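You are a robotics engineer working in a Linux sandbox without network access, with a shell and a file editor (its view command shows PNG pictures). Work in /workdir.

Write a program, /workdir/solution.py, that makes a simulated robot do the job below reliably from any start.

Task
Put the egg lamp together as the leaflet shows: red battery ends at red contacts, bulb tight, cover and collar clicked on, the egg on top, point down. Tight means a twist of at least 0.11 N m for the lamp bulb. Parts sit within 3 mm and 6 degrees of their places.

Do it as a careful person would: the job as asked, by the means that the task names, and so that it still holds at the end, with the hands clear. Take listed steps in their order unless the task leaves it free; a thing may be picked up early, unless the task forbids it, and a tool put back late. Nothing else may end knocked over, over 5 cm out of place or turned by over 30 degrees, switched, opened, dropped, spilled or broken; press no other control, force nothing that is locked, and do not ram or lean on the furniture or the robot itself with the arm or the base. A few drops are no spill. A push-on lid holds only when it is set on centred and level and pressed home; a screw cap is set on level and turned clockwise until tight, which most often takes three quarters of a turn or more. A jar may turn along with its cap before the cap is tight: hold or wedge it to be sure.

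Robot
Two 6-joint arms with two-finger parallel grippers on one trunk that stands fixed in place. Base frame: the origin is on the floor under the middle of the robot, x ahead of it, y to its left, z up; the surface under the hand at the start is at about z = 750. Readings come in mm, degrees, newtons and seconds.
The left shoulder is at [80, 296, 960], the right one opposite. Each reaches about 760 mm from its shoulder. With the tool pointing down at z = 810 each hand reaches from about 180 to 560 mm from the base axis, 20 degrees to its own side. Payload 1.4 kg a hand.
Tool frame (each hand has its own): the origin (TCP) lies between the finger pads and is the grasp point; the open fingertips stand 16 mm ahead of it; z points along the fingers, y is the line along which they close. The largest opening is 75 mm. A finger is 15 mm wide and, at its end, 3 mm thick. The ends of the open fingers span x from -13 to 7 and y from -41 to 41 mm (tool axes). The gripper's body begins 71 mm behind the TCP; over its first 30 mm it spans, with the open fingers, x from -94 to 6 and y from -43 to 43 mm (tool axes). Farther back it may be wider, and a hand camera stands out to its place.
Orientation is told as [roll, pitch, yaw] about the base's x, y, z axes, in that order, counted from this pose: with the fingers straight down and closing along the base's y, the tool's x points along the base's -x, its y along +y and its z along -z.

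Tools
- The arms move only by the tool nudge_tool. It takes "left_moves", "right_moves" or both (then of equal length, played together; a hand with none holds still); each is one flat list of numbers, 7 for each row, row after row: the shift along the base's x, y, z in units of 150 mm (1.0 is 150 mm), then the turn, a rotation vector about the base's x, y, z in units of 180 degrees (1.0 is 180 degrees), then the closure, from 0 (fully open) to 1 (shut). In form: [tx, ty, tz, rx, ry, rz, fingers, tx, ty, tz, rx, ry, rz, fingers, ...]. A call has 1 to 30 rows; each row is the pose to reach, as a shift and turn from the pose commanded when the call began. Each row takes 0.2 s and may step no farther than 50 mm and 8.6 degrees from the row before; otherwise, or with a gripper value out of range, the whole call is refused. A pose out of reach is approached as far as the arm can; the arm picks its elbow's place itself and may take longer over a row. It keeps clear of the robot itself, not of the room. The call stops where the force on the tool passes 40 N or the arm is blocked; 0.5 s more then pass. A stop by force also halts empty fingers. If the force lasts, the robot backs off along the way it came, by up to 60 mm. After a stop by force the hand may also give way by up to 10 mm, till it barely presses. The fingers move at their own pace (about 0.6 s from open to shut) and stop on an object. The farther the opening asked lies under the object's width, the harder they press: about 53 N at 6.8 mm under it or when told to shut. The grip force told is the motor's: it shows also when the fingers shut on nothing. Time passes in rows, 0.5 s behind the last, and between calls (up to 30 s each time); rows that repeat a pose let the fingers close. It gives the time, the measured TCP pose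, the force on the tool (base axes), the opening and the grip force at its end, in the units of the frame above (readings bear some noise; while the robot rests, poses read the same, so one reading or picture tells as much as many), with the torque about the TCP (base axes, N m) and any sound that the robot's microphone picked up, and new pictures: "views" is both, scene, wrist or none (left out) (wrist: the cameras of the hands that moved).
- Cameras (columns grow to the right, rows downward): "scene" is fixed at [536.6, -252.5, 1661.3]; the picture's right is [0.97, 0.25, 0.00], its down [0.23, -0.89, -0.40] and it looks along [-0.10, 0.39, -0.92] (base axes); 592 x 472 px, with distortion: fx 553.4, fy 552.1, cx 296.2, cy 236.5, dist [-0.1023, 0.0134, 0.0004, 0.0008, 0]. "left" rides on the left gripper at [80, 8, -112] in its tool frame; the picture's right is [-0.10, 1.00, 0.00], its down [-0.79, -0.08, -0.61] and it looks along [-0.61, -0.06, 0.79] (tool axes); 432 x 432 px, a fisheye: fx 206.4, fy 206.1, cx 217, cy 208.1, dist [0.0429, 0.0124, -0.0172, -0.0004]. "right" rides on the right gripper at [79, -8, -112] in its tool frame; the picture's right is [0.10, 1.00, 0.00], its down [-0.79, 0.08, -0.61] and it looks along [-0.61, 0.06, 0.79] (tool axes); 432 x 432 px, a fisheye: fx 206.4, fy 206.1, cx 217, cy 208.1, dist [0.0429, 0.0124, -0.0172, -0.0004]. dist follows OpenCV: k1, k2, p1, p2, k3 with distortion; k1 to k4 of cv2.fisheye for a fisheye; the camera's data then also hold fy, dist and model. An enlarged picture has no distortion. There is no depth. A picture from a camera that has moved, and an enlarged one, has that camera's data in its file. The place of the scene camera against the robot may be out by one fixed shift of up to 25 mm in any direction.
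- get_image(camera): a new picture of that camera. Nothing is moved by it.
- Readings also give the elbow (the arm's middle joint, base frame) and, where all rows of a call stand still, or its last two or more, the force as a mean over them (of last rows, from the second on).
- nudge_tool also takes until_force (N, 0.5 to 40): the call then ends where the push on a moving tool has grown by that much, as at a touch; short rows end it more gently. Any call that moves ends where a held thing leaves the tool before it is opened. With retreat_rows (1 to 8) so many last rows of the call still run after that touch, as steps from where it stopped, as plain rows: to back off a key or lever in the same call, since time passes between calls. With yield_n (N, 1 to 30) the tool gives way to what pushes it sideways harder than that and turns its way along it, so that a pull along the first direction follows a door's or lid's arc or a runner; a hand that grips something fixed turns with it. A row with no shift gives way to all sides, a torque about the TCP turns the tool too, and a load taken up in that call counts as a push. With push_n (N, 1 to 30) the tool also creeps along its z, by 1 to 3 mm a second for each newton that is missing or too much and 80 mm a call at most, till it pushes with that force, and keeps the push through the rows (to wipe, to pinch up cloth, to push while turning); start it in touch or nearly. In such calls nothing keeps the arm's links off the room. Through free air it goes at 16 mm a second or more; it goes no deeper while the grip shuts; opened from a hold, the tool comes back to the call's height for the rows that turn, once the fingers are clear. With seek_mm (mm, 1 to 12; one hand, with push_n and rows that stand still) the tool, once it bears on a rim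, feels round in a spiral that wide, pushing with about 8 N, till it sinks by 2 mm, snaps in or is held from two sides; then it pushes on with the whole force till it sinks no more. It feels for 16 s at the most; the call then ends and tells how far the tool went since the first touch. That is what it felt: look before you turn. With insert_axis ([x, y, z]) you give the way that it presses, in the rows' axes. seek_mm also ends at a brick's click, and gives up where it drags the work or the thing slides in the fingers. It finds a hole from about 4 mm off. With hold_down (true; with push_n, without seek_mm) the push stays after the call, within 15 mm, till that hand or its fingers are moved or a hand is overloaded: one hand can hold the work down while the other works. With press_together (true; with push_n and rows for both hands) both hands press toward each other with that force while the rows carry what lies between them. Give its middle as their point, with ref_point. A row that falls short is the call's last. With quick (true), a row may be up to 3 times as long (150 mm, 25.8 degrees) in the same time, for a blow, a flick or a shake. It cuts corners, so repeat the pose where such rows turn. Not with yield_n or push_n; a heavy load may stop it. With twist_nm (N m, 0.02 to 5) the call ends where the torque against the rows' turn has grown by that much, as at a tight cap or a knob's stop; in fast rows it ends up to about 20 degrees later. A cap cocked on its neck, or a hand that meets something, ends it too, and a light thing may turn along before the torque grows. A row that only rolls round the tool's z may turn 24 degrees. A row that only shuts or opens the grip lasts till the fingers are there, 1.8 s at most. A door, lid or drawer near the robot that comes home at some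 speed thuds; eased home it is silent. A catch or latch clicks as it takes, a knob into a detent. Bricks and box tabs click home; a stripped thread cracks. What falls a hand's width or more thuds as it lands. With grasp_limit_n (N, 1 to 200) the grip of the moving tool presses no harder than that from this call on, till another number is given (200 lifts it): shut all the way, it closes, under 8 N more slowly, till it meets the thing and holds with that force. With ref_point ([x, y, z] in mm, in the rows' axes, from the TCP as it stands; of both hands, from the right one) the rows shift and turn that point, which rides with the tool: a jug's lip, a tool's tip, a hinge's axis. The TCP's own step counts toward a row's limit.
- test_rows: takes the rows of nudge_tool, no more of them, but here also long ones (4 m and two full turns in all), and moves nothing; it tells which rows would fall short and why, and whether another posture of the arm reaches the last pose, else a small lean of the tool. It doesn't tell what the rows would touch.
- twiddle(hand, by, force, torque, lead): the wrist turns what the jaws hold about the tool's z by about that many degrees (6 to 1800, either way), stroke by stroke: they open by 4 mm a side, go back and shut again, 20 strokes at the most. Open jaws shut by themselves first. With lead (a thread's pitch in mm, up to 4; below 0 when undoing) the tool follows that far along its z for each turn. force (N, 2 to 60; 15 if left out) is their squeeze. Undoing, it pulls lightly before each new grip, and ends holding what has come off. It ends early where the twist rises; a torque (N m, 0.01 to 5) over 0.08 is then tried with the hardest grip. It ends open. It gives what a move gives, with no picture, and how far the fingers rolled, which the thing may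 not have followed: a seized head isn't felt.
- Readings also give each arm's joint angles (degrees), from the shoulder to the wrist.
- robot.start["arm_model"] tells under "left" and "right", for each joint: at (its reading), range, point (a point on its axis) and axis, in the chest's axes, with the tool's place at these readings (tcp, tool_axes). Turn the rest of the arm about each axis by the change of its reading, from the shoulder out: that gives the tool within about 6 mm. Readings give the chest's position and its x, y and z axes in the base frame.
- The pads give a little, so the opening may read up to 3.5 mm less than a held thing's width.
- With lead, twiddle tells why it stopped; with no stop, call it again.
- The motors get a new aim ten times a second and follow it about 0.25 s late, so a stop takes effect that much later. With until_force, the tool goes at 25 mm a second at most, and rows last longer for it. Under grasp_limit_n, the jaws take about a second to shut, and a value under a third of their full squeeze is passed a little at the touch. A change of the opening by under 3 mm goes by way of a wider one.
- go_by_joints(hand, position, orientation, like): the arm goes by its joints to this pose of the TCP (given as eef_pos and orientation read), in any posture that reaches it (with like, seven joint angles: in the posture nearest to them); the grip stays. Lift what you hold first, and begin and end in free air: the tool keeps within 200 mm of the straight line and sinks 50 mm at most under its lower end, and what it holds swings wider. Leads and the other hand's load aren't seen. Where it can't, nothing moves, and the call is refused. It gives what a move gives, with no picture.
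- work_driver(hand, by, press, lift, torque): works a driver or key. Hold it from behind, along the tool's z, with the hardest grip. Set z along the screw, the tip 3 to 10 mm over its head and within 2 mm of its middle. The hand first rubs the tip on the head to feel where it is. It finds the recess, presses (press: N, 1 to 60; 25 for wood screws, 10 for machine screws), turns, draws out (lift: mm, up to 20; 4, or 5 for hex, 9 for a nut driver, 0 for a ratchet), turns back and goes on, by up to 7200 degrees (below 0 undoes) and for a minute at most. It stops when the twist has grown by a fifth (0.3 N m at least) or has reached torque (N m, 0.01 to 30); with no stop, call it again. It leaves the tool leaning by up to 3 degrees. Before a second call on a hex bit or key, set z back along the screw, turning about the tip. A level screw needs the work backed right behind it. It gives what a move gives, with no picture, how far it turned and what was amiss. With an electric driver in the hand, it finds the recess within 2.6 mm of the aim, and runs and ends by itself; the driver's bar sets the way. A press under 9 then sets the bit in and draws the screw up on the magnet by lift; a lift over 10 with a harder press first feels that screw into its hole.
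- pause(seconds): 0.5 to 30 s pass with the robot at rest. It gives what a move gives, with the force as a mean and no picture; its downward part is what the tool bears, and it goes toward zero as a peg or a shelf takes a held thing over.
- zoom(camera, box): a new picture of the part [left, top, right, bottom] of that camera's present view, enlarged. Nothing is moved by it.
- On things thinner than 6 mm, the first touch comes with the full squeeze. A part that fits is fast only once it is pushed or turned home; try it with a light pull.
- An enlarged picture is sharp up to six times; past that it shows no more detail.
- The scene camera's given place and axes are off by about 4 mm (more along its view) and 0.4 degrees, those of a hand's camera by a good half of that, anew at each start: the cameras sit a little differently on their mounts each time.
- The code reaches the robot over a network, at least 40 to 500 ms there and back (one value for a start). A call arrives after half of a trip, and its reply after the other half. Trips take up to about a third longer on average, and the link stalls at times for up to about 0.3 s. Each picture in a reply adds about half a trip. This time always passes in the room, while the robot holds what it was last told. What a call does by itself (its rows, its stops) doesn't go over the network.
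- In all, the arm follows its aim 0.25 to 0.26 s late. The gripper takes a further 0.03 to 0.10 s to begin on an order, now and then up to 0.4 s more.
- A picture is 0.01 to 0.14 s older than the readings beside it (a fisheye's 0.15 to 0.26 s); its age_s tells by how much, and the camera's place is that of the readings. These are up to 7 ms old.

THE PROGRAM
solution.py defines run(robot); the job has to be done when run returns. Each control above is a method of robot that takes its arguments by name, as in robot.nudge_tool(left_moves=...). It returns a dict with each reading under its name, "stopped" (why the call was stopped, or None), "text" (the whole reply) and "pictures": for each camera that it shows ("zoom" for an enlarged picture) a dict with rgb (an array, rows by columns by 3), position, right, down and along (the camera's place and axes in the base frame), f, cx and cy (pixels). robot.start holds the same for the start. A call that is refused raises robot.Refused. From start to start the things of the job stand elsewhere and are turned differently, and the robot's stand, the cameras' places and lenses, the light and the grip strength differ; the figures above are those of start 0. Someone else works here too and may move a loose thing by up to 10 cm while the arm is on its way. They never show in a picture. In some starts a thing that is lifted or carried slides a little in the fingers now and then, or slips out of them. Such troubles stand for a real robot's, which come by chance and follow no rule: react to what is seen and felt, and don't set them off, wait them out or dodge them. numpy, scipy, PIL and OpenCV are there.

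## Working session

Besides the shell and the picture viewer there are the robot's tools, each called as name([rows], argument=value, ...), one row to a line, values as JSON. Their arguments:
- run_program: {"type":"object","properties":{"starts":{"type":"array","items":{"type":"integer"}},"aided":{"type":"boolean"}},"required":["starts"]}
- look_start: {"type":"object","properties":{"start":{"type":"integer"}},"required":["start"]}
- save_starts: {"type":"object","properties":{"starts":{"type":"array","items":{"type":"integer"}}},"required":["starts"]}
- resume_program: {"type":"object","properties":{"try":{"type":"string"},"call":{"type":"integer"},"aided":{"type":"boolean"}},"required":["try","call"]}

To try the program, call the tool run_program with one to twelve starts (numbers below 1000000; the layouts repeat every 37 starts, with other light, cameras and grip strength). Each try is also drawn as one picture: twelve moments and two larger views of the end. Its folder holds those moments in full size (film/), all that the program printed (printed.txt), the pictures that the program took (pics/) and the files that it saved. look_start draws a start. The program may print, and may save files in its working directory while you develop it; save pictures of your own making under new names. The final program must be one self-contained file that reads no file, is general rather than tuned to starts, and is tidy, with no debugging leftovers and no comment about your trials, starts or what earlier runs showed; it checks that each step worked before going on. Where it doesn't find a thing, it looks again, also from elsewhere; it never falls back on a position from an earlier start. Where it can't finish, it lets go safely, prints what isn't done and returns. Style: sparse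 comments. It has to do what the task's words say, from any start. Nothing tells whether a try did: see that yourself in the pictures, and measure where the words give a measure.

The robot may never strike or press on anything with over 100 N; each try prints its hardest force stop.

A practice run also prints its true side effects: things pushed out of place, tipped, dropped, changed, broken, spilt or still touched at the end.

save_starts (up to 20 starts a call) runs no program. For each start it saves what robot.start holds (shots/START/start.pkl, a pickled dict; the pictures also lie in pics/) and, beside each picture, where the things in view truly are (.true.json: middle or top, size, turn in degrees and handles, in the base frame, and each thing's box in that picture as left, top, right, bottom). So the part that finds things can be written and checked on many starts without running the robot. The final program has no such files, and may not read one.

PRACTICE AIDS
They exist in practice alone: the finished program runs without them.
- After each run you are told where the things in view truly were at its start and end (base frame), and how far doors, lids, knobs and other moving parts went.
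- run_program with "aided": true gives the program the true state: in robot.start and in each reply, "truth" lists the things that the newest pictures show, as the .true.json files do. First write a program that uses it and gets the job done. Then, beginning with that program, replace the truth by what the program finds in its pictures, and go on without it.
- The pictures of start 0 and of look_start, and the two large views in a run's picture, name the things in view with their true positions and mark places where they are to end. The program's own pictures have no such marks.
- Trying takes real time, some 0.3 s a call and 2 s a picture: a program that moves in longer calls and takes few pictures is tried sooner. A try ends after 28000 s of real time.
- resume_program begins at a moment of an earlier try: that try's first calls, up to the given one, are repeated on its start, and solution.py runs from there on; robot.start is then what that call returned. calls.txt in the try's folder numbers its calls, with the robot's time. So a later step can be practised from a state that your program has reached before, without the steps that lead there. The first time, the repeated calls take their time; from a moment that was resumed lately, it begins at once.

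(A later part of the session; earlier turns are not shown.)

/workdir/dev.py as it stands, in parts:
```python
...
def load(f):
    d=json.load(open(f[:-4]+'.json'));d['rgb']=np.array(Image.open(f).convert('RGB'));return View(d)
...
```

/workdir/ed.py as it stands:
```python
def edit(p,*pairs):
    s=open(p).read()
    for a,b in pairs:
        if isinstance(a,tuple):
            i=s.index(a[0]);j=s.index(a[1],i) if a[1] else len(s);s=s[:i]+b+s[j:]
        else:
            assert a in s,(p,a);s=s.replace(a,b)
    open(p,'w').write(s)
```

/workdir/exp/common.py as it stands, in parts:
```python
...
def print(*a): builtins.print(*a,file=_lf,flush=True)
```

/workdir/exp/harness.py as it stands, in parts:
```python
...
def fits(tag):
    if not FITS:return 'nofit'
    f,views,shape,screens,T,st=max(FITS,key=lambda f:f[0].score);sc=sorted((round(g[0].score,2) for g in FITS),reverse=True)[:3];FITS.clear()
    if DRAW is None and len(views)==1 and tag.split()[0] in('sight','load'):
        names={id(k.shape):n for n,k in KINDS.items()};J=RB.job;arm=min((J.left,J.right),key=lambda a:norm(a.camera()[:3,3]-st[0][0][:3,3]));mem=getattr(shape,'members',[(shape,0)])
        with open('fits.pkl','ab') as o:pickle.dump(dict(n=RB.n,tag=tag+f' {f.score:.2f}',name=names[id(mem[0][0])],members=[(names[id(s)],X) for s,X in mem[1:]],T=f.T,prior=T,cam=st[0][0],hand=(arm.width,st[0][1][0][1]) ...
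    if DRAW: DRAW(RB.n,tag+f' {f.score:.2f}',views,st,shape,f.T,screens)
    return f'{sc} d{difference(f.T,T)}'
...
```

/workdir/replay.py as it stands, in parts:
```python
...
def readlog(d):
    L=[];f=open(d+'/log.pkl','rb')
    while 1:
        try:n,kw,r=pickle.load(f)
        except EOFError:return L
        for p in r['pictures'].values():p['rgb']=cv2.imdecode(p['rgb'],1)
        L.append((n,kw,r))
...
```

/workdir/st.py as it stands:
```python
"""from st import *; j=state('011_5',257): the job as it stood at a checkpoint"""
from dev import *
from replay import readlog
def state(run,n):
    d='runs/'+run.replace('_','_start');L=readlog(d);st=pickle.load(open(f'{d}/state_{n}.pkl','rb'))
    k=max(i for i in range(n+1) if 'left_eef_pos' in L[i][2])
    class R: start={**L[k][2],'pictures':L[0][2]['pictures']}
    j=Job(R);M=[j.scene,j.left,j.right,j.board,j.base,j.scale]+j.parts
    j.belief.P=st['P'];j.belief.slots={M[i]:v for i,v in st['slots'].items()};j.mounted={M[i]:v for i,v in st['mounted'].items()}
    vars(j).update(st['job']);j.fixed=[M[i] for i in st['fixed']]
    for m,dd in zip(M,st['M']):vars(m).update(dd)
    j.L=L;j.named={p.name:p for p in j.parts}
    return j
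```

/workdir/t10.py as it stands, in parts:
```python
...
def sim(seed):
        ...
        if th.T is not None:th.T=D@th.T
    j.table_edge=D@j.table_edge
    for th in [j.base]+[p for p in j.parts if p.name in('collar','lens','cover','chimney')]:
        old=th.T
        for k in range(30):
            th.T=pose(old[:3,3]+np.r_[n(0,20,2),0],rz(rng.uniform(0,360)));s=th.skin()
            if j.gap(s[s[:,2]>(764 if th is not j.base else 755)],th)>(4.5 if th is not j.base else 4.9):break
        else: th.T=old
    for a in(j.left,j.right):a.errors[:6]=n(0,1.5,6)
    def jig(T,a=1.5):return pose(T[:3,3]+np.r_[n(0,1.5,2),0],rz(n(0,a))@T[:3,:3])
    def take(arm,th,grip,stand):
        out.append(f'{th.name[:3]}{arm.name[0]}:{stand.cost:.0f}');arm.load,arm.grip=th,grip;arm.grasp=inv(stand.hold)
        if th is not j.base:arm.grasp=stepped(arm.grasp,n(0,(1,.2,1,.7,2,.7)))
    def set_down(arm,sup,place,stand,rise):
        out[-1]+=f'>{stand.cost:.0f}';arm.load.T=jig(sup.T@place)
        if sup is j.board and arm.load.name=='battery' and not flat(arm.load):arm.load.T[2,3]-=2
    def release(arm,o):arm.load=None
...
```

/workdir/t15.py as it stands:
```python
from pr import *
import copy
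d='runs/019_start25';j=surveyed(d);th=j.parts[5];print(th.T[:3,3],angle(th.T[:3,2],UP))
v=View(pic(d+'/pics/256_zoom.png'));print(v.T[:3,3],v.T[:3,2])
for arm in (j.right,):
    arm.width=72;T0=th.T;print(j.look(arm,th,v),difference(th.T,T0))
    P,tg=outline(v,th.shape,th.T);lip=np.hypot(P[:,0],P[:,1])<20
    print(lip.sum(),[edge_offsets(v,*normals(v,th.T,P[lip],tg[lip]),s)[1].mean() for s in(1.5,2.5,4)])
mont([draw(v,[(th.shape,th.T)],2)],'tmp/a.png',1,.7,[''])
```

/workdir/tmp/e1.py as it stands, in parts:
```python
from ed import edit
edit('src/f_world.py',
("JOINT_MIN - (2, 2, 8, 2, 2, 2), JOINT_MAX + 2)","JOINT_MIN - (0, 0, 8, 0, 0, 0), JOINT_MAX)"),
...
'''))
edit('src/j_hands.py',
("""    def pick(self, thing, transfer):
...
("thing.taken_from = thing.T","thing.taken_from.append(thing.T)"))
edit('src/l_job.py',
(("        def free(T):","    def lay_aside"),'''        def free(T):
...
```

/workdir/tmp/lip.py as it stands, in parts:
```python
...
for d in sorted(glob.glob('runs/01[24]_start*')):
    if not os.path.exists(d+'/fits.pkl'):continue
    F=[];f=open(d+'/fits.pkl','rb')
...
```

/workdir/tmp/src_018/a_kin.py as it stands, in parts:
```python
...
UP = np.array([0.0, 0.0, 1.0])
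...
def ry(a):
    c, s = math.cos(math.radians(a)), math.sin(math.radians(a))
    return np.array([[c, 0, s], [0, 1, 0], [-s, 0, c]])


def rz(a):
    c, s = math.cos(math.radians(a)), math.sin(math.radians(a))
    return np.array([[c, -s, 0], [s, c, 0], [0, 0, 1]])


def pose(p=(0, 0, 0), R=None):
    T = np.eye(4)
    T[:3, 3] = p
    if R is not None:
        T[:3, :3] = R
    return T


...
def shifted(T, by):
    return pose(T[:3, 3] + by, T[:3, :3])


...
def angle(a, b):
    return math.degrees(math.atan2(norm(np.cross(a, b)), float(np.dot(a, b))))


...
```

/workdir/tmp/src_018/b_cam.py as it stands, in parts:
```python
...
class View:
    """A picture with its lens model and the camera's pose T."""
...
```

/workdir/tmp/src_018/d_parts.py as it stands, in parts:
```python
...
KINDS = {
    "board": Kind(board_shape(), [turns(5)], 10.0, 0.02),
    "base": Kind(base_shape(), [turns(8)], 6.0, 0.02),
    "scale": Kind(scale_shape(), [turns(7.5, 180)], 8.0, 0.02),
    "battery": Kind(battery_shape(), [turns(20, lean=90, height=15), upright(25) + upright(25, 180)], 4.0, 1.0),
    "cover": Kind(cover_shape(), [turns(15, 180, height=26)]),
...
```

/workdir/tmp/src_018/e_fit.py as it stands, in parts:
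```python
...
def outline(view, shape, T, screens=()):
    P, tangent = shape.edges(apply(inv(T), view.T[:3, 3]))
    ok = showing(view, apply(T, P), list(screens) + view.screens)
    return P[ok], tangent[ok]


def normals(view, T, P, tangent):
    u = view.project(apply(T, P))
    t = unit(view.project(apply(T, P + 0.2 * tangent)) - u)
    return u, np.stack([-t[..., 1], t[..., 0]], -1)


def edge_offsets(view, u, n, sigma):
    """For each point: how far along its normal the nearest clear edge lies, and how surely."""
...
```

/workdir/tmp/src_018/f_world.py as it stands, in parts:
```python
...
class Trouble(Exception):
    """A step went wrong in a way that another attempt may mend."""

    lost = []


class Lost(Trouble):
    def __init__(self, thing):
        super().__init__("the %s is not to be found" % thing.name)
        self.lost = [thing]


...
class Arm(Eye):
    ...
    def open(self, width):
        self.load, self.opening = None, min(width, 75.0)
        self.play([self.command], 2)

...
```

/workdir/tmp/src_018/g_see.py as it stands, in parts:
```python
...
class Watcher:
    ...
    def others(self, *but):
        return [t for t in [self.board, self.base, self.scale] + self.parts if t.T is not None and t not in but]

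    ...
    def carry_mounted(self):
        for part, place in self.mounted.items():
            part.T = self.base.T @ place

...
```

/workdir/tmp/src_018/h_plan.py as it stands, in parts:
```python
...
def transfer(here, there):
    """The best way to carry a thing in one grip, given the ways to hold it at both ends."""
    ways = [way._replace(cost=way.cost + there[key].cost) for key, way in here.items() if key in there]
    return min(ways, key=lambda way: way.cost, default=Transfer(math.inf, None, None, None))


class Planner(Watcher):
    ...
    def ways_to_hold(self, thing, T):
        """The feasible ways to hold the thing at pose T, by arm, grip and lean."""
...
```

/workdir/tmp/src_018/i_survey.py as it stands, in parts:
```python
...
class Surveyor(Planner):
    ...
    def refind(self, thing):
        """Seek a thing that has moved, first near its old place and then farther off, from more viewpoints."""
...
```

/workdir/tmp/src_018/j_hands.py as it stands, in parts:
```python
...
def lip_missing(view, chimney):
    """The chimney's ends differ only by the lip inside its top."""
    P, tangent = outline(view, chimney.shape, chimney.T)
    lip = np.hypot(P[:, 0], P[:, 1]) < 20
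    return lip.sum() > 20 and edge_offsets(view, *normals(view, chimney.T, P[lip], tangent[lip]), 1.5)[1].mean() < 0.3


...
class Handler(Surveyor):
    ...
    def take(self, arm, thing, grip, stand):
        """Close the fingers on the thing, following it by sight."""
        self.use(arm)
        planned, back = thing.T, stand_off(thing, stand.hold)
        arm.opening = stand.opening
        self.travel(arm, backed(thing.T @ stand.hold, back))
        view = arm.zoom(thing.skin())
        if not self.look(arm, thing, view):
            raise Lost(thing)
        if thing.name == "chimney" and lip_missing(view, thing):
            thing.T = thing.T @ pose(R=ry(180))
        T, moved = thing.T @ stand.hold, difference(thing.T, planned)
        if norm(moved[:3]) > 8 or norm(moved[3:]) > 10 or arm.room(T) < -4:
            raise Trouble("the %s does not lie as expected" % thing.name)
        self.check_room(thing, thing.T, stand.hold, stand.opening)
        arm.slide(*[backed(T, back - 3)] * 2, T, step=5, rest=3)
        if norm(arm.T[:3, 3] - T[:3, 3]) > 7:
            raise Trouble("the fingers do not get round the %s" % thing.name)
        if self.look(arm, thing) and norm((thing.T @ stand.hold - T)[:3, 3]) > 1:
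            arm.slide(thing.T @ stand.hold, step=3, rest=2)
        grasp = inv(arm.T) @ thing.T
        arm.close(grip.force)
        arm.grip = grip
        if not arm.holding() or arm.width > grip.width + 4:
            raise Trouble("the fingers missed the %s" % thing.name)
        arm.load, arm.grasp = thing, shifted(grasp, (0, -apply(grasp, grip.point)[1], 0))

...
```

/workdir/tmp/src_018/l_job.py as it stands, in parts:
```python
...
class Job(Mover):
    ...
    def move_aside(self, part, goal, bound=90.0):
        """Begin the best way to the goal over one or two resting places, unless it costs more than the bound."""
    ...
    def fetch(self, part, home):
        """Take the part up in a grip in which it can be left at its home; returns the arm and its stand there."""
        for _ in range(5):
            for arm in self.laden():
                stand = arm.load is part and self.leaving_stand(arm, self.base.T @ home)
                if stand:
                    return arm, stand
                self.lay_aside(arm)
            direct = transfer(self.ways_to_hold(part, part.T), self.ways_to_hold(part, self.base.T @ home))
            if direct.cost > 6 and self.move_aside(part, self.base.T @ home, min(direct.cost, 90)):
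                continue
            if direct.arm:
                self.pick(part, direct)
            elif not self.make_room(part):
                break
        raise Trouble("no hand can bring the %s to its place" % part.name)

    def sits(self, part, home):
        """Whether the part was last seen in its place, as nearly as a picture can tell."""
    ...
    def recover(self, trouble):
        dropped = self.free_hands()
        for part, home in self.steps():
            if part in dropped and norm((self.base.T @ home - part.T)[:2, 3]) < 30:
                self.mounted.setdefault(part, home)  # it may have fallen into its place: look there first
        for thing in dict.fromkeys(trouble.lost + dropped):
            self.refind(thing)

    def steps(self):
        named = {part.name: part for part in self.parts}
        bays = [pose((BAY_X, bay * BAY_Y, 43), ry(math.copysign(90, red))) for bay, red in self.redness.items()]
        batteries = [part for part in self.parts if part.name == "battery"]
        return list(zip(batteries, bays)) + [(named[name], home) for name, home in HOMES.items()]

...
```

View /workdir/tmp/a.png

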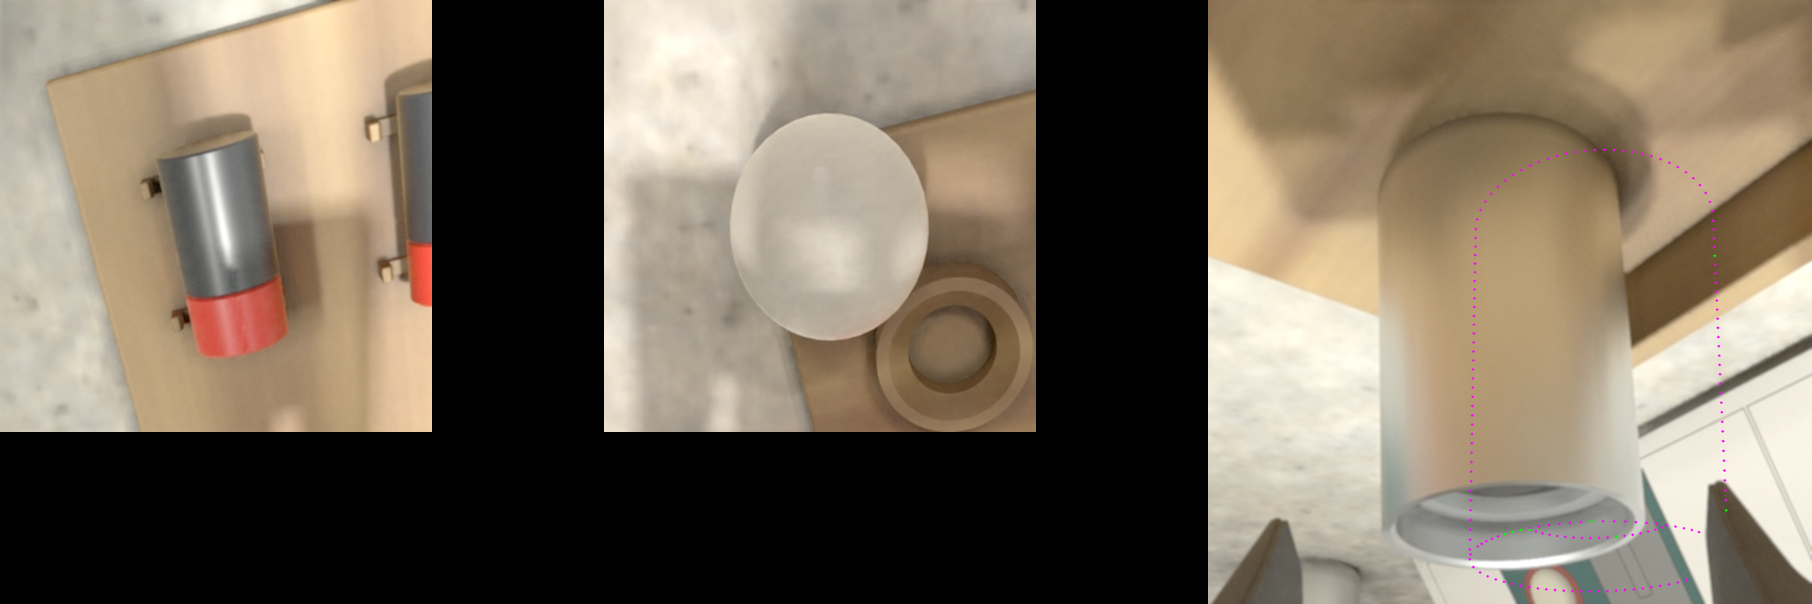

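```bash
cd /workdir; sed -i 's/(j.right,)/(j.left,)/' t15.py; ./py t15.py 2>&1 | grep -v search
```

```text
[548.11 132.28 795.3 ] 1.1230239666131143
[368.9 146.7 894.8] [ 0.97 -0.06 -0.23]
True [ 2.83  0.2   2.52  0.59 -0.77  0.03]
23 [np.float64(0.7320959550159593), np.float64(0.7500848758786541), np.float64(0.7304560831775183)]
```

View /workdir/tmp/a.png

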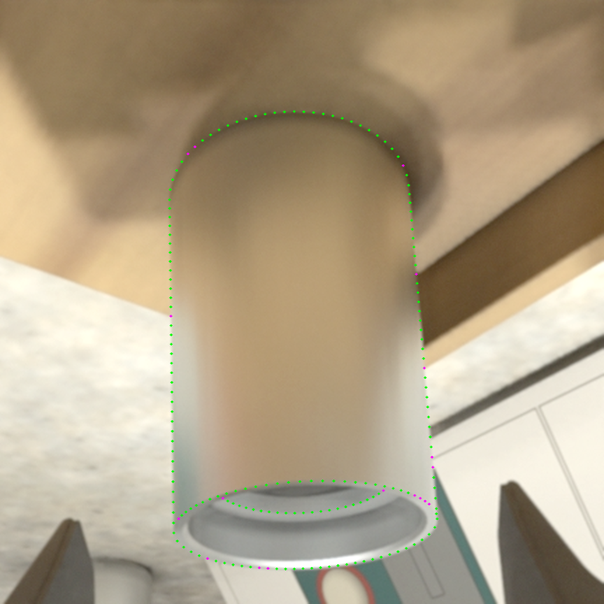

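```bash
cd /workdir; cat >> t15.py <<'EOF'
goal=pose((526,-133,817));T1=th.T
j.pick=lambda *a:0;j.lay_aside=lambda *a:0;j.base.T=pose((496,-163,750),rz(45))
for p in j.parts:
    if p.name in('battery','cover','bulb'):j.mounted[p]=dict(j.steps())[p]
j.carry_mounted()
for name,T in (('upright',T1),('moved',shifted(T1,(10,5,0))),('flipped',T1@pose(R=ry(180)))):
    th.T=T;t0=time.time();print(name,transfer(j.ways_to_hold(th,T),j.ways_to_hold(th,goal)).cost,j.move_aside(th,goal),time.time()-t0)
for dz in(-1,-.6,-.3,.3,.6,1):print(dz,edge_offsets(v,*normals(v,shifted(T1,UP*dz),P[lip],tg[lip]),1.5)[1].mean())
EOF
./py t15.py 2>&1 | grep -v search
cat > e_.py <<'EOF'
from ed import edit
edit('src/f_world.py',
('''    lost = []


class Lost(Trouble):
    def __init__(self, thing):
        super().__init__("the %s is not to be found" % thing.name)
        self.lost = [thing]
''','''    def __init__(self, text, *to_seek):
        super().__init__(text)
        self.to_seek = list(to_seek)


class Lost(Trouble):
    def __init__(self, thing):
        super().__init__("the %s is not to be found" % thing.name, thing)
'''))
edit('src/j_hands.py',('if thing.name == "chimney" and lip_missing(view, thing):','if thing.name == "chimney" and angle(thing.T[:3, 2], UP) > 45 and lip_missing(view, thing):'))
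edit('src/l_job.py',('its place" % part.name)\n\n    def sits','its place" % part.name, part)\n\n    def sits'),
('''        for thing in dict.fromkeys(trouble.lost + dropped):
            self.refind(thing)
''','''        for thing in dict.fromkeys(trouble.to_seek + dropped):
            if thing not in (self.left.load, self.right.load):
                self.refind(thing)
'''))
EOF
./py e_.py; cat t3.py | head -30
```

```text
[548.11 132.28 795.3 ] 1.1230239666131143
[368.9 146.7 894.8] [ 0.97 -0.06 -0.23]
True [ 2.83  0.2   2.52  0.59 -0.77  0.03]
23 [np.float64(0.7320959550159593), np.float64(0.7500848758786541), np.float64(0.7304560831775183)]
upright 5.526429837164332 True 17.43884563446045
moved 5.52624428314248 True 14.773429155349731
flipped inf False 15.740489482879639
-1 0.12489550938920221
-0.6 0.3840854227788386
-0.3 0.6236095641448541
0.3 0.6167112329957256
0.6 0.3751790257441897
1 0.13586221256151526
# planner feasibility on saved layouts, with true places
import sys
from dev import *
def world(s):
    st=pickle.load(open(f'shots/{s}/start.pkl','rb'))
    class R: start=st
    j=Job(R)
    def flat(t):return pose(t['centre'][:2]+[750],rz(t['yaw']))
    for th in (j.board,j.base,j.scale):
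        t=tr(s,th.name)
        if t:th.T=flat(t[0])
    j.table_edge=pose((170,30,750),rz(-45))
    j.table_edge=pose(apply(j.board.T,(0,-205,0)),rz(-45))
    k=0
    for p in j.parts:
        t=tr(s,p.name)
        if not t: print('missing',p.name);continue
        t=t[k if p.name=='battery' else 0] if p.name!='egg' else tr(s,'duck egg')[0];k+=p.name=='battery'
        p.T=pose(t['centre'],rz(t['yaw'])@(ry(90) if p.name=='battery' else ry(t['tilt']) if p.name=='egg' else np.eye(3)))
    j.redness={1:-1,-1:1}
    return j
def show(t): return f'{t.cost:.1f} {t.arm and t.arm.name[0]} lean {t.arm and round(tilt_of(t.pick.hold))}'
if __name__=='__main__':
  for s in map(int,sys.argv[1:]):
    j=world(s);t0=time.time()
    c,w=j.base_way(j.others(j.base));fc,fw=j.base_way(j.others(j.base,*j.parts));w=fw if fc<c-2.5 else w
    print(s,'cost %.1f %.1f'%(c,fc),'from',j.base.T[:2,3].round(),round(yaw_of(j.base.T)),'to',w[-1][:2,3].round(),round(yaw_of(w[-1])),'sock',round(span('right',apply(j.base.T,SOCKET))),round(span('right',apply(w[-1],SOCKET))),'t%.0f'%(time.time()-t0))
    j.base.T=w[-1];out=[]
    if fc<c-2.5: j.parts[6].T=j.board.T@pose(EGG_RING+38.5*UP)
    for p,home in j.steps():
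```

```bash
cd /workdir; cat > e_.py <<'EOF'
from ed import edit
edit('t10.py',
("    for a in(j.left,j.right):a.errors","""    if seed>=1000:
        turn=rng.choice([0,0,-45,-45,-90]);p={0:(rng.uniform(480,560),rng.uniform(0,200)),-45:(rng.uniform(420,520),rng.uniform(-330,150)),-90:(rng.uniform(420,520),rng.uniform(-200,0))}[turn]
        M=pose((*p,0),rz(turn))@pose(-N[:3,3]*(1,1,0));N=M@N;j.table_edge=M@j.table_edge;out.append(f'turn{turn}')
        for th in j.others():th.T=M@th.T
    for a in(j.left,j.right):a.errors"""))
EOF
./py e_.py; (./py t10.py 1000 1060 > tmp/mc2.txt 2>&1 &) ; cat > t16.py <<'EOF'
from st import *
for d in sorted(glob.glob('runs/01[46]_*')):
    F=[];f=open(d+'/fits.pkl','rb')
    while 1:
        try:F.append(pickle.load(f))
        except EOFError:break
    F=[x for x in F if x['name']=='chimney' and x['tag'].startswith('sight') and 45<angle(x['T'][:3,2],UP)<135]
    if not F:continue
    L=readlog(d);sh=KINDS['chimney'].shape
    for x in F:
        v=View(L[x['n']][2]['pictures']['zoom']);v.T=x['cam'];o=[]
        for T in(x['T'],x['T']@pose(R=ry(180))):
            P,tg=outline(v,sh,T);lip=np.hypot(P[:,0],P[:,1])<20
            o.append((int(lip.sum()),[round(float(edge_offsets(v,*normals(v,T,P[lip],tg[lip]),s)[1].mean()),2) for s in(1.5,2.5,4)] if lip.sum()>2 else 0))
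        print(d,x['n'],x['tag'],o)
EOF
./py t16.py
```

```text
runs/014_start11 232 sight chimney 0.65 [(59, [0.06, 0.09, 0.13]), (28, [0.93, 0.92, 0.94])]
runs/014_start11 234 sight chimney 0.67 [(59, [0.12, 0.19, 0.24]), (52, [0.89, 0.95, 0.97])]
```

```bash
cd /workdir; sed -i 's/tangent\[lip\]), 1.5)\[1\].mean() < 0.3/tangent[lip]), 2.5)[1].mean() < 0.3/' src/j_hands.py; grep -n "2.5)\[1\]" src/j_hands.py; ./mk.sh e8
```

```text
17:    return lip.sum() > 20 and edge_offsets(view, *normals(view, chimney.T, P[lip], tangent[lip]), 2.5)[1].mean() < 0.3
```

View /workdir/runs/019_start22/film.png

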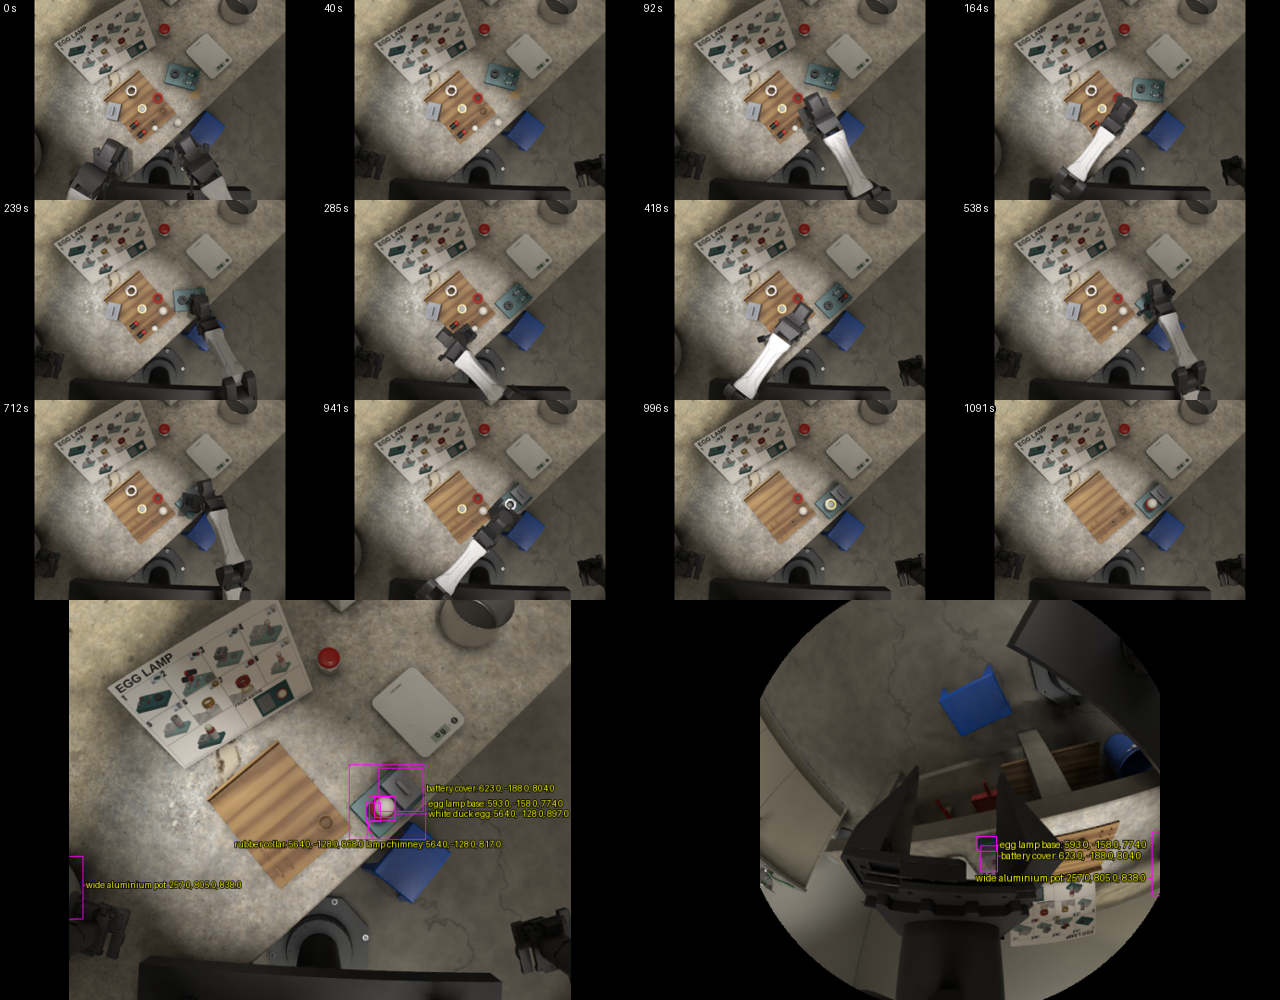

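run_program(starts=[25,58,59,60,61,63,64,66,67,96,97,133], aided=true)

```text
start 25: the program ran to its end; ended at 797 s after 300 calls; force stops 0; side effects: none; picture: runs/020_start25/film.png
truly, at the start (base frame, mm): egg lamp base middle [619.0, -64.0, 774.0], turned 46.0 degrees; battery middle [279.0, 67.0, 774.0], turned -40.0 degrees; battery middle [318.0, 113.0, 774.0], turned -40.0 degrees; lamp chimney middle [538.0, 141.0, 797.0], turned 70.0 degrees; lens middle [420.0, 207.0, 769.0], turned -111.0 degrees; white duck egg middle [403.0, -72.0, 789.0], turned 139.0 degrees; battery cover middle [321.0, 237.0, 781.0], turned 129.0 degrees; lamp bulb middle [366.0, 9.0, 784.0], turned -178.0 degrees; rubber collar middle [472.0, 10.0, 769.0], turned 117.0 degrees; lamp parts board middle [416.0, 106.0, 765.0], turned -40.0 degrees; egg lamp leaflet middle [699.0, 289.0, 883.0], turned -40.0 degrees
truly, at the end (base frame, mm): egg lamp base middle [487.0, -151.0, 774.0], turned 44.0 degrees; battery middle [441.0, -164.0, 793.0], turned -136.0 degrees; battery middle [472.0, -196.0, 793.0], turned 43.0 degrees; lamp chimney middle [518.0, -122.0, 817.0], turned 29.0 degrees; lens middle [518.0, -121.0, 856.0], turned -139.0 degrees; white duck egg middle [518.0, -121.0, 897.0], turned 108.0 degrees; battery cover middle [456.0, -180.0, 804.0], turned 43.0 degrees; lamp bulb middle [517.0, -122.0, 807.0], turned -21.0 degrees; rubber collar middle [518.0, -122.0, 868.0], turned 81.0 degrees; boiled egg middle [130.0, 689.0, 851.0], turned -171.0 degrees; boiled egg middle [84.0, 692.0, 860.0], turned -56.0 degrees; boiled egg middle [-10.0, 710.0, 848.0], turned 171.0 degrees; wide aluminium pot middle [116.0, 804.0,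 838.0], turned -45.0 degrees; speckled boiled egg middle [219.0, 850.0, 860.0], turned 127.0 degrees; lamp parts board middle [416.0, 106.0, 765.0], turned -40.0 degrees
truly, parts that move: timer dial turns from 0 (shut) to 355 (open) degrees: 0 at the start, 0 to 0 on the way, 0 at the end; kitchen scale tare button slides from 0 (shut) to 2 (open) mm: -0 at the start, -0 to -0 on the way, -0 at the end

start 58: the program ran to its end; ended at 408 s after 180 calls; force stops 0; side effects: none; picture: runs/020_start58/film.png
truly, at the start (base frame, mm): egg lamp base middle [619.0, -71.0, 774.0], turned -153.0 degrees; battery middle [234.0, 92.0, 774.0], turned -45.0 degrees; battery middle [276.0, 134.0, 774.0], turned -45.0 degrees; lamp chimney middle [494.0, 82.0, 797.0], turned 120.0 degrees; lens middle [363.0, 101.0, 769.0], turned -45.0 degrees; white duck egg middle [360.0, -8.0, 790.0], turned -45.0 degrees; battery cover middle [343.0, 241.0, 784.0], turned -33.0 degrees; lamp bulb middle [284.0, 28.0, 784.0], turned 95.0 degrees; rubber collar middle [433.0, 22.0, 769.0], turned -151.0 degrees; lamp parts board middle [374.0, 119.0, 765.0], turned -45.0 degrees; egg lamp leaflet middle [693.0, 281.0, 883.0], turned -39.0 degrees
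truly, at the end (base frame, mm): egg lamp base middle [485.0, -111.0, 774.0], turned -148.0 degrees; battery middle [533.0, -109.0, 793.0], turned 32.0 degrees; battery middle [509.0, -72.0, 793.0], turned -148.0 degrees; lamp chimney middle [494.0, 82.0, 797.0], turned 120.0 degrees; lens middle [363.0, 101.0, 769.0], turned -45.0 degrees; white duck egg middle [360.0, -8.0, 790.0], turned -45.0 degrees; battery cover middle [521.0, -89.0, 804.0], turned -147.0 degrees; lamp bulb middle [284.0, 28.0, 784.0], turned 95.0 degrees; rubber collar middle [433.0, 22.0, 769.0], turned -151.0 degrees; boiled egg middle [84.0, 692.0, 860.0], turned -56.0 degrees; boiled egg middle [110.0, 728.0, 857.0], turned -151.0 degrees; boiled egg middle [69.0, 746.0, 850.0], turned -52.0 degrees; lamp parts board middle [374.0, 119.0, 765.0], turned -45.0 degrees; wide aluminium pot middle [115.0, 805.0, 838.0], turned -45.0 degrees; boiled egg middle [32.0, 777.0, 850.0], turned 30.0 degrees; boiled egg middle [89.0, 810.0, 850.0], turned -161.0 degrees
truly, parts that move: timer dial turns from 0 (shut) to 355 (open) degrees: 0 at the start, 0 to 0 on the way, 0 at the end; kitchen scale tare button slides from 0 (shut) to 2 (open) mm: -0 at the start, -0 to -0 on the way, -0 at the end
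FAILED the cover does not click

start 59: the program ran to its end; ended at 1207 s after 432 calls; force stops 0; side effects: none; picture: runs/020_start59/film.png
truly, at the start (base frame, mm): egg lamp base middle [720.0, -93.0, 774.0], turned 77.0 degrees; battery middle [408.0, 105.0, 774.0], turned -47.0 degrees; battery middle [451.0, 146.0, 774.0], turned -47.0 degrees; lamp chimney middle [622.0, 164.0, 797.0], turned 19.0 degrees; lens middle [537.0, 110.0, 769.0], turned -47.0 degrees; white duck egg middle [474.0, -78.0, 781.0], turned 24.0 degrees; battery cover middle [516.0, 260.0, 784.0], turned -100.0 degrees; lamp bulb middle [440.0, 38.0, 784.0], turned -176.0 degrees; rubber collar middle [598.0, 31.0, 769.0], turned 60.0 degrees; lamp parts board middle [548.0, 127.0, 765.0], turned -47.0 degrees
truly, at the end (base frame, mm): egg lamp base middle [585.0, -163.0, 774.0], turned 125.0 degrees; lamp chimney middle [561.0, -128.0, 817.0], turned -26.0 degrees; lens middle [561.0, -128.0, 856.0], turned -72.0 degrees; white duck egg middle [561.0, -128.0, 897.0], turned 27.0 degrees; battery cover middle [609.0, -197.0, 804.0], turned -55.0 degrees; rubber collar middle [561.0, -128.0, 868.0], turned 44.0 degrees; wide aluminium pot middle [257.0, 804.0, 838.0], turned -45.0 degrees
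truly, parts that move: kitchen scale tare button slides from 0 (shut) to 2 (open) mm: -0 at the start, -0 to -0 on the way, -0 at the end; timer dial turns from 0 (shut) to 355 (open) degrees: 0 at the start, 0 to 0 on the way, 0 at the end

start 60: the program ran to its end; ended at 682 s after 294 calls; force stops 0; side effects: none; picture: runs/020_start60/film.png
truly, at the start (base frame, mm): egg lamp base middle [521.0, -522.0, 774.0], turned 143.0 degrees; battery middle [328.0, -175.0, 774.0], turned -90.0 degrees; battery middle [388.0, -175.0, 774.0], turned -90.0 degrees; lamp chimney middle [529.0, -273.0, 797.0], turned 28.0 degrees; lens middle [634.0, -63.0, 761.0], turned -144.0 degrees; white duck egg middle [396.0, -514.0, 772.0], turned 96.0 degrees; battery cover middle [515.0, -175.0, 784.0], turned -90.0 degrees; lamp bulb middle [348.0, -288.0, 784.0], turned -156.0 degrees; rubber collar middle [440.0, -335.0, 769.0], turned -90.0 degrees; lamp parts board middle [445.0, -255.0, 765.0], turned -90.0 degrees
truly, at the end (base frame, mm): egg lamp base middle [391.0, -511.0, 774.0], turned 153.0 degrees; battery middle [418.0, -549.0, 793.0], turned -27.0 degrees; battery middle [438.0, -510.0, 793.0], turned 153.0 degrees; lamp chimney middle [354.0, -493.0, 817.0], turned -13.0 degrees; white duck egg middle [354.0, -492.0, 897.0], turned -62.0 degrees; battery cover middle [429.0, -530.0, 804.0], turned 154.0 degrees; lamp bulb middle [354.0, -493.0, 808.0], turned -22.0 degrees; rubber collar middle [354.0, -493.0, 868.0], turned -84.0 degrees; lamp parts board middle [445.0, -255.0, 765.0], turned -90.0 degrees; kitchen scale middle [430.0, -720.0, 759.0], turned -90.0 degrees; kitchen scale tare button middle [344.0,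 -775.0, 769.0], slid to -0.0 (shut 0.0, open 2.0); boiled egg middle [649.0, 379.0, 860.0], turned -101.0 degrees
truly, parts that move: kitchen scale tare button slides from 0 (shut) to 2 (open) mm: -0 at the start, -0 to -0 on the way, -0 at the end; timer dial turns from 0 (shut) to 355 (open) degrees: 0 at the start, 0 to 0 on the way, 0 at the end

start 61: the program ran to its end; ended at 857 s after 335 calls; force stops 0; side effects: none; picture: runs/020_start61/film.png
truly, at the start (base frame, mm): egg lamp base middle [699.0, -46.0, 774.0], turned -165.0 degrees; battery middle [294.0, 95.0, 774.0], turned -37.0 degrees; battery middle [330.0, 143.0, 774.0], turned -37.0 degrees; lamp chimney middle [393.0, 79.0, 797.0], turned 169.0 degrees; lens middle [461.0, 195.0, 769.0], turned 36.0 degrees; white duck egg middle [581.0, -67.0, 773.0], turned -112.0 degrees; battery cover middle [330.0, 249.0, 782.0], turned 83.0 degrees; lamp bulb middle [331.0, 26.0, 784.0], turned -85.0 degrees; rubber collar middle [521.0, 67.0, 769.0], turned 162.0 degrees; lamp parts board middle [428.0, 141.0, 765.0], turned -37.0 degrees; egg lamp leaflet middle [754.0, 286.0, 883.0], turned -58.0 degrees
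truly, at the end (base frame, mm): egg lamp base middle [517.0, -139.0, 774.0], turned 137.0 degrees; battery middle [531.0, -184.0, 793.0], turned -43.0 degrees; battery middle [562.0, -151.0, 793.0], turned 137.0 degrees; lamp chimney middle [487.0, -110.0, 817.0], turned 147.0 degrees; lens middle [487.0, -111.0, 856.0], turned 12.0 degrees; white duck egg middle [487.0, -110.0, 897.0], turned -126.0 degrees; battery cover middle [547.0, -168.0, 804.0], turned -43.0 degrees; lamp bulb middle [486.0, -111.0, 808.0], turned 50.0 degrees; rubber collar middle [487.0, -110.0, 868.0], turned 139.0 degrees; partly peeled egg middle [229.0, 807.0, 884.0], turned 32.0 degrees; wide aluminium pot middle [186.0, 805.0, 838.0], turned -45.0 degrees; lamp parts board middle [428.0, 141.0, 765.0], turned -37.0 degrees; speckled boiled egg middle [289.0, 850.0, 860.0], turned 127.0 degrees
truly, parts that move: kitchen scale tare button slides from 0 (shut) to 2 (open) mm: -0 at the start, -0 to -0 on the way, -0 at the end; timer dial turns from 0 (shut) to 355 (open) degrees: 0 at the start, 0 to 0 on the way, 0 at the end

start 63: the program ran to its end; ended at 737 s after 276 calls; force stops 0; side effects: none; picture: runs/020_start63/film.png
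truly, at the start (base frame, mm): egg lamp base middle [680.0, -93.0, 774.0], turned -169.0 degrees; battery middle [303.0, 2.0, 774.0], turned -40.0 degrees; battery middle [342.0, 48.0, 774.0], turned -40.0 degrees; lamp chimney middle [473.0, 131.0, 797.0], turned -27.0 degrees; lens middle [451.0, 38.0, 769.0], turned -131.0 degrees; white duck egg middle [436.0, -88.0, 790.0], turned -40.0 degrees; battery cover middle [397.0, 241.0, 781.0], turned 16.0 degrees; lamp bulb middle [372.0, -47.0, 784.0], turned -40.0 degrees; rubber collar middle [497.0, -16.0, 769.0], turned -40.0 degrees; lamp parts board middle [440.0, 40.0, 765.0], turned -40.0 degrees
truly, at the end (base frame, mm): egg lamp base middle [547.0, -215.0, 774.0], turned 136.0 degrees; battery middle [562.0, -260.0, 793.0], turned -44.0 degrees; battery middle [592.0, -227.0, 793.0], turned 136.0 degrees; lamp chimney middle [516.0, -186.0, 817.0], turned -58.0 degrees; lens middle [516.0, -187.0, 856.0], turned -136.0 degrees; white duck egg middle [516.0, -186.0, 897.0], turned -78.0 degrees; battery cover middle [577.0, -244.0, 804.0], turned -44.0 degrees; lamp bulb middle [516.0, -186.0, 808.0], turned 120.0 degrees; rubber collar middle [516.0, -186.0, 868.0], turned -31.0 degrees; partly peeled egg middle [230.0, 737.0, 884.0], turned 32.0 degrees; wide aluminium pot middle [186.0, 734.0, 838.0], turned -45.0 degrees; speckled boiled egg middle [290.0, 779.0, 860.0], turned 127.0 degrees; boiled egg middle [160.0, 849.0, 849.0], turned -136.0 degrees
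truly, parts that move: timer dial turns from 0 (shut) to 355 (open) degrees: 0 at the start, 0 to 0 on the way, 0 at the end; kitchen scale tare button slides from 0 (shut) to 2 (open) mm: -0 at the start, -0 to -0 on the way, -0 at the end

start 64: the program ran to its end; ended at 824 s after 341 calls; force stops 0; side effects: none; picture: runs/020_start64/film.png
truly, at the start (base frame, mm): egg lamp base middle [671.0, -136.0, 774.0], turned 141.0 degrees; battery middle [288.0, -17.0, 774.0], turned -46.0 degrees; battery middle [331.0, 25.0, 774.0], turned -46.0 degrees; lamp chimney middle [487.0, 95.0, 797.0], turned -95.0 degrees; lens middle [440.0, 12.0, 769.0], turned -121.0 degrees; white duck egg middle [468.0, -151.0, 781.0], turned -122.0 degrees; battery cover middle [376.0, 177.0, 781.0], turned -83.0 degrees; lamp bulb middle [380.0, -62.0, 784.0], turned 110.0 degrees; rubber collar middle [480.0, -53.0, 769.0], turned -46.0 degrees; lamp parts board middle [428.0, 8.0, 765.0], turned -46.0 degrees
truly, at the end (base frame, mm): egg lamp base middle [542.0, -215.0, 774.0], turned 143.0 degrees; lamp chimney middle [507.0, -190.0, 817.0], turned -122.0 degrees; lens middle [507.0, -190.0, 856.0], turned -144.0 degrees; white duck egg middle [507.0, -190.0, 897.0], turned -123.0 degrees; battery cover middle [575.0, -240.0, 804.0], turned 143.0 degrees; lamp bulb middle [508.0, -190.0, 808.0], turned -94.0 degrees; rubber collar middle [507.0, -190.0, 868.0], turned -77.0 degrees; boiled egg middle [324.0, 660.0, 838.0], turned -119.0 degrees; partly peeled egg middle [229.0, 737.0, 884.0], turned 32.0 degrees; wide aluminium pot middle [186.0, 734.0, 838.0], turned -45.0 degrees; speckled boiled egg middle [289.0, 779.0, 860.0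], turned 127.0 degrees; boiled egg middle [159.0, 849.0, 849.0], turned -136.0 degrees
truly, parts that move: kitchen scale tare button slides from 0 (shut) to 2 (open) mm: -0 at the start, -0 to -0 on the way, -0 at the end; timer dial turns from 0 (shut) to 355 (open) degrees: 0 at the start, 0 to 0 on the way, 0 at the end

start 66: the program ran to its end; ended at 933 s after 357 calls; force stops 0; side effects: none; picture: runs/020_start66/film.png
truly, at the start (base frame, mm): egg lamp base middle [696.0, -80.0, 774.0], turned 27.0 degrees; battery middle [344.0, 14.0, 774.0], turned -39.0 degrees; battery middle [382.0, 60.0, 774.0], turned -39.0 degrees; lamp chimney middle [545.0, 112.0, 797.0], turned 22.0 degrees; lens middle [472.0, 36.0, 769.0], turned -39.0 degrees; white duck egg middle [479.0, -74.0, 790.0], turned -39.0 degrees; battery cover middle [408.0, 225.0, 781.0], turned 12.0 degrees; lamp bulb middle [394.0, -36.0, 784.0], turned -21.0 degrees; rubber collar middle [539.0, 0.0, 769.0], turned -39.0 degrees; lamp parts board middle [480.0, 54.0, 765.0], turned -39.0 degrees
truly, at the end (base frame, mm): egg lamp base middle [568.0, -194.0, 774.0], turned 128.0 degrees; battery middle [576.0, -240.0, 793.0], turned -52.0 degrees; battery middle [611.0, -212.0, 793.0], turned 128.0 degrees; lamp chimney middle [542.0, -162.0, 817.0], turned -26.0 degrees; lens middle [541.0, -162.0, 856.0], turned -48.0 degrees; white duck egg middle [542.0, -162.0, 897.0], turned -72.0 degrees; battery cover middle [593.0, -227.0, 804.0], turned -52.0 degrees; lamp bulb middle [542.0, -161.0, 808.0], turned 113.0 degrees; rubber collar middle [542.0, -162.0, 868.0], turned -46.0 degrees; boiled egg middle [360.0, 696.0, 838.0], turned -119.0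 degrees; partly peeled egg middle [265.0, 772.0, 884.0], turned 32.0 degrees; wide aluminium pot middle [222.0, 769.0, 838.0], turned -45.0 degrees; speckled boiled egg middle [325.0, 814.0, 860.0], turned 127.0 degrees
truly, parts that move: kitchen scale tare button slides from 0 (shut) to 2 (open) mm: -0 at the start, -0 to -0 on the way, -0 at the end; timer dial turns from 0 (shut) to 355 (open) degrees: 0 at the start, 0 to 0 on the way, 0 at the end

start 67: the program ran to its end; ended at 650 s after 228 calls; force stops 0; side effects: none; picture: runs/020_start67/film.png
truly, at the start (base frame, mm): egg lamp base middle [603.0, 24.0, 774.0], turned 68.0 degrees; battery middle [277.0, 168.0, 774.0], turned -46.0 degrees; battery middle [320.0, 210.0, 774.0], turned -46.0 degrees; lamp chimney middle [561.0, 169.0, 797.0], turned 141.0 degrees; lens middle [406.0, 174.0, 769.0], turned -46.0 degrees; white duck egg middle [382.0, 30.0, 789.0], turned 164.0 degrees; battery cover middle [407.0, 446.0, 776.0], turned 156.0 degrees; lamp bulb middle [322.0, 100.0, 784.0], turned -92.0 degrees; rubber collar middle [468.0, 130.0, 769.0], turned -46.0 degrees; lamp parts board middle [417.0, 191.0, 765.0], turned -46.0 degrees; egg lamp leaflet middle [724.0, 356.0, 883.0], turned -52.0 degrees
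truly, at the end (base frame, mm): egg lamp base middle [603.0, 24.0, 774.0], turned 68.0 degrees; battery middle [277.0, 168.0, 774.0], turned -46.0 degrees; battery middle [320.0, 210.0, 774.0], turned -46.0 degrees; lamp chimney middle [561.0, 169.0, 797.0], turned 141.0 degrees; lens middle [406.0, 174.0, 769.0], turned -46.0 degrees; white duck egg middle [382.0, 30.0, 789.0], turned 164.0 degrees; battery cover middle [407.0, 446.0, 776.0], turned 156.0 degrees; lamp bulb middle [322.0, 100.0, 784.0], turned -92.0 degrees; rubber collar middle [468.0, 130.0, 769.0], turned -46.0 degrees; lamp parts board middle [417.0, 191.0, 765.0], turned -46.0 degrees; boiled egg middle [26.0, 816.0, 848.0], turned 171.0 degrees
truly, parts that move: kitchen scale tare button slides from 0 (shut) to 2 (open) mm: -0 at the start, -0 to -0 on the way, -0 at the end; timer dial turns from 0 (shut) to 355 (open) degrees: 0 at the start, 0 to 0 on the way, 0 at the end
FAILED the right hand's camera does not find the board

start 96: the program ran to its end; ended at 1109 s after 457 calls; force stops 0; side effects: none; picture: runs/020_start96/film.png
truly, at the start (base frame, mm): egg lamp base middle [720.0, -93.0, 774.0], turned 77.0 degrees; battery middle [408.0, 105.0, 774.0], turned -47.0 degrees; battery middle [451.0, 146.0, 774.0], turned -47.0 degrees; lamp chimney middle [622.0, 165.0, 797.0], turned 19.0 degrees; lens middle [537.0, 110.0, 769.0], turned -47.0 degrees; white duck egg middle [475.0, -78.0, 781.0], turned 24.0 degrees; battery cover middle [516.0, 260.0, 784.0], turned -100.0 degrees; lamp bulb middle [440.0, 38.0, 784.0], turned -176.0 degrees; rubber collar middle [598.0, 32.0, 769.0], turned 60.0 degrees; lamp parts board middle [548.0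, 128.0, 765.0], turned -47.0 degrees
truly, at the end (base frame, mm): egg lamp base middle [583.0, -142.0, 774.0], turned 89.0 degrees; lamp chimney middle [584.0, -100.0, 817.0], turned -27.0 degrees; lens middle [584.0, -101.0, 856.0], turned -65.0 degrees; white duck egg middle [584.0, -100.0, 897.0], turned 30.0 degrees; battery cover middle [583.0, -184.0, 804.0], turned -91.0 degrees; rubber collar middle [584.0, -100.0, 868.0], turned 57.0 degrees; wide aluminium pot middle [257.0, 805.0, 838.0], turned -45.0 degrees
truly, parts that move: kitchen scale tare button slides from 0 (shut) to 2 (open) mm: -0 at the start, -0 to -0 on the way, -0 at the end; timer dial turns from 0 (shut) to 355 (open) degrees: 0 at the start, 0 to 0 on the way, 0 at the end

start 97: the program ran to its end; ended at 712 s after 303 calls; force stops 0; side effects: none; picture: runs/020_start97/film.png
truly, at the start (base frame, mm): egg lamp base middle [521.0, -522.0, 774.0], turned 143.0 degrees; battery middle [328.0, -175.0, 774.0], turned -90.0 degrees; battery middle [388.0, -175.0, 774.0], turned -90.0 degrees; lamp chimney middle [529.0, -273.0, 797.0], turned 28.0 degrees; lens middle [634.0, -63.0, 761.0], turned -144.0 degrees; white duck egg middle [396.0, -514.0, 772.0], turned 96.0 degrees; battery cover middle [515.0, -175.0, 784.0], turned -90.0 degrees; lamp bulb middle [348.0, -288.0, 784.0], turned -156.0 degrees; rubber collar middle [440.0, -335.0, 769.0], turned -90.0 degrees; lamp parts board middle [445.0, -255.0, 765.0], turned -90.0 degrees; kitchen scale middle [430.0, -720.0, 759.0], turned -90.0 degrees; kitchen scale tare button middle [344.0, -775.0, 769.0], slid to -0.0 (shut 0.0, open 2.0)
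truly, at the end (base frame, mm): egg lamp base middle [382.0, -519.0, 774.0], turned 143.0 degrees; battery middle [403.0, -561.0, 793.0], turned -37.0 degrees; battery middle [427.0, -526.0, 793.0], turned 143.0 degrees; lamp chimney middle [348.0, -494.0, 817.0], turned -4.0 degrees; white duck egg middle [347.0, -494.0, 897.0], turned -61.0 degrees; battery cover middle [416.0, -544.0, 804.0], turned 144.0 degrees; lamp bulb middle [348.0, -494.0, 808.0], turned -23.0 degrees; rubber collar middle [348.0, -494.0, 868.0], turned -93.0 degrees; lamp parts board middle [445.0, -255.0, 765.0], turned -90.0 degrees; kitchen scale middle [430.0, -720.0, 759.0], turned -90.0 degrees; kitchen scale tare button middle [344.0, -775.0, 769.0], slid to -0.0 (shut 0.0, open 2.0); boiled egg middle [649.0, 379.0, 860.0], turned -101.0 degrees; boiled egg middle [672.0, 476.0, 850.0], turned -15.0 degrees; boiled egg middle [677.0, 428.0, 850.0], turned -97.0 degrees
truly, parts that move: kitchen scale tare button slides from 0 (shut) to 2 (open) mm: -0 at the start, -0 to -0 on the way, -0 at the end; timer dial turns from 0 (shut) to 355 (open) degrees: 0 at the start, 0 to 0 on the way, 0 at the end

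start 133: the program ran to its end; ended at 434 s after 164 calls; force stops 0; side effects: candler cell1 is still touched; picture: runs/020_start133/film.png
truly, at the start (base frame, mm): egg lamp base middle [720.0, -93.0, 774.0], turned 77.0 degrees; battery middle [408.0, 105.0, 774.0], turned -47.0 degrees; battery middle [451.0, 146.0, 774.0], turned -47.0 degrees; lamp chimney middle [622.0, 165.0, 797.0], turned 19.0 degrees; lens middle [537.0, 110.0, 769.0], turned -47.0 degrees; white duck egg middle [475.0, -78.0, 781.0], turned 24.0 degrees; battery cover middle [516.0, 260.0, 784.0], turned -100.0 degrees; lamp bulb middle [440.0, 38.0, 784.0], turned -176.0 degrees; rubber collar middle [598.0, 32.0, 769.0], turned 60.0 degrees; lamp parts board middle [548.0, 128.0, 765.0], turned -47.0 degrees
truly, at the end (base frame, mm): egg lamp base middle [583.0, -159.0, 774.0], turned 118.0 degrees; battery middle [584.0, -206.0, 793.0], turned -62.0 degrees; battery middle [432.0, 134.0, 810.0], turned -48.0 degrees; lamp chimney middle [618.0, 166.0, 797.0], turned 18.0 degrees; lens middle [532.0, 114.0, 769.0], turned -48.0 degrees; white duck egg middle [523.0, 4.0, 790.0], turned 38.0 degrees; battery cover middle [515.0, 264.0, 784.0], turned -101.0 degrees; lamp bulb middle [474.0, 84.0, 772.0], turned 75.0 degrees; rubber collar middle [590.0, 34.0, 769.0], turned 58.0 degrees; lamp parts board middle [543.0, 131.0, 765.0], turned -48.0 degrees; wide aluminium pot middle [257.0, 805.0, 838.0], turned -45.0 degrees; egg lamp leaflet middle [857.0, 281.0, 883.0], turned -55.0 degrees
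truly, parts that move: kitchen scale tare button slides from 0 (shut) to 2 (open) mm: -0 at the start, -0 to -0 on the way, -0 at the end; timer dial turns from 0 (shut) to 355 (open) degrees: 0 at the start, 0 to 0 on the way, 0 at the end
FAILED there is no place to leave the battery
<run_path>.Trouble: there is no place to leave the battery
```

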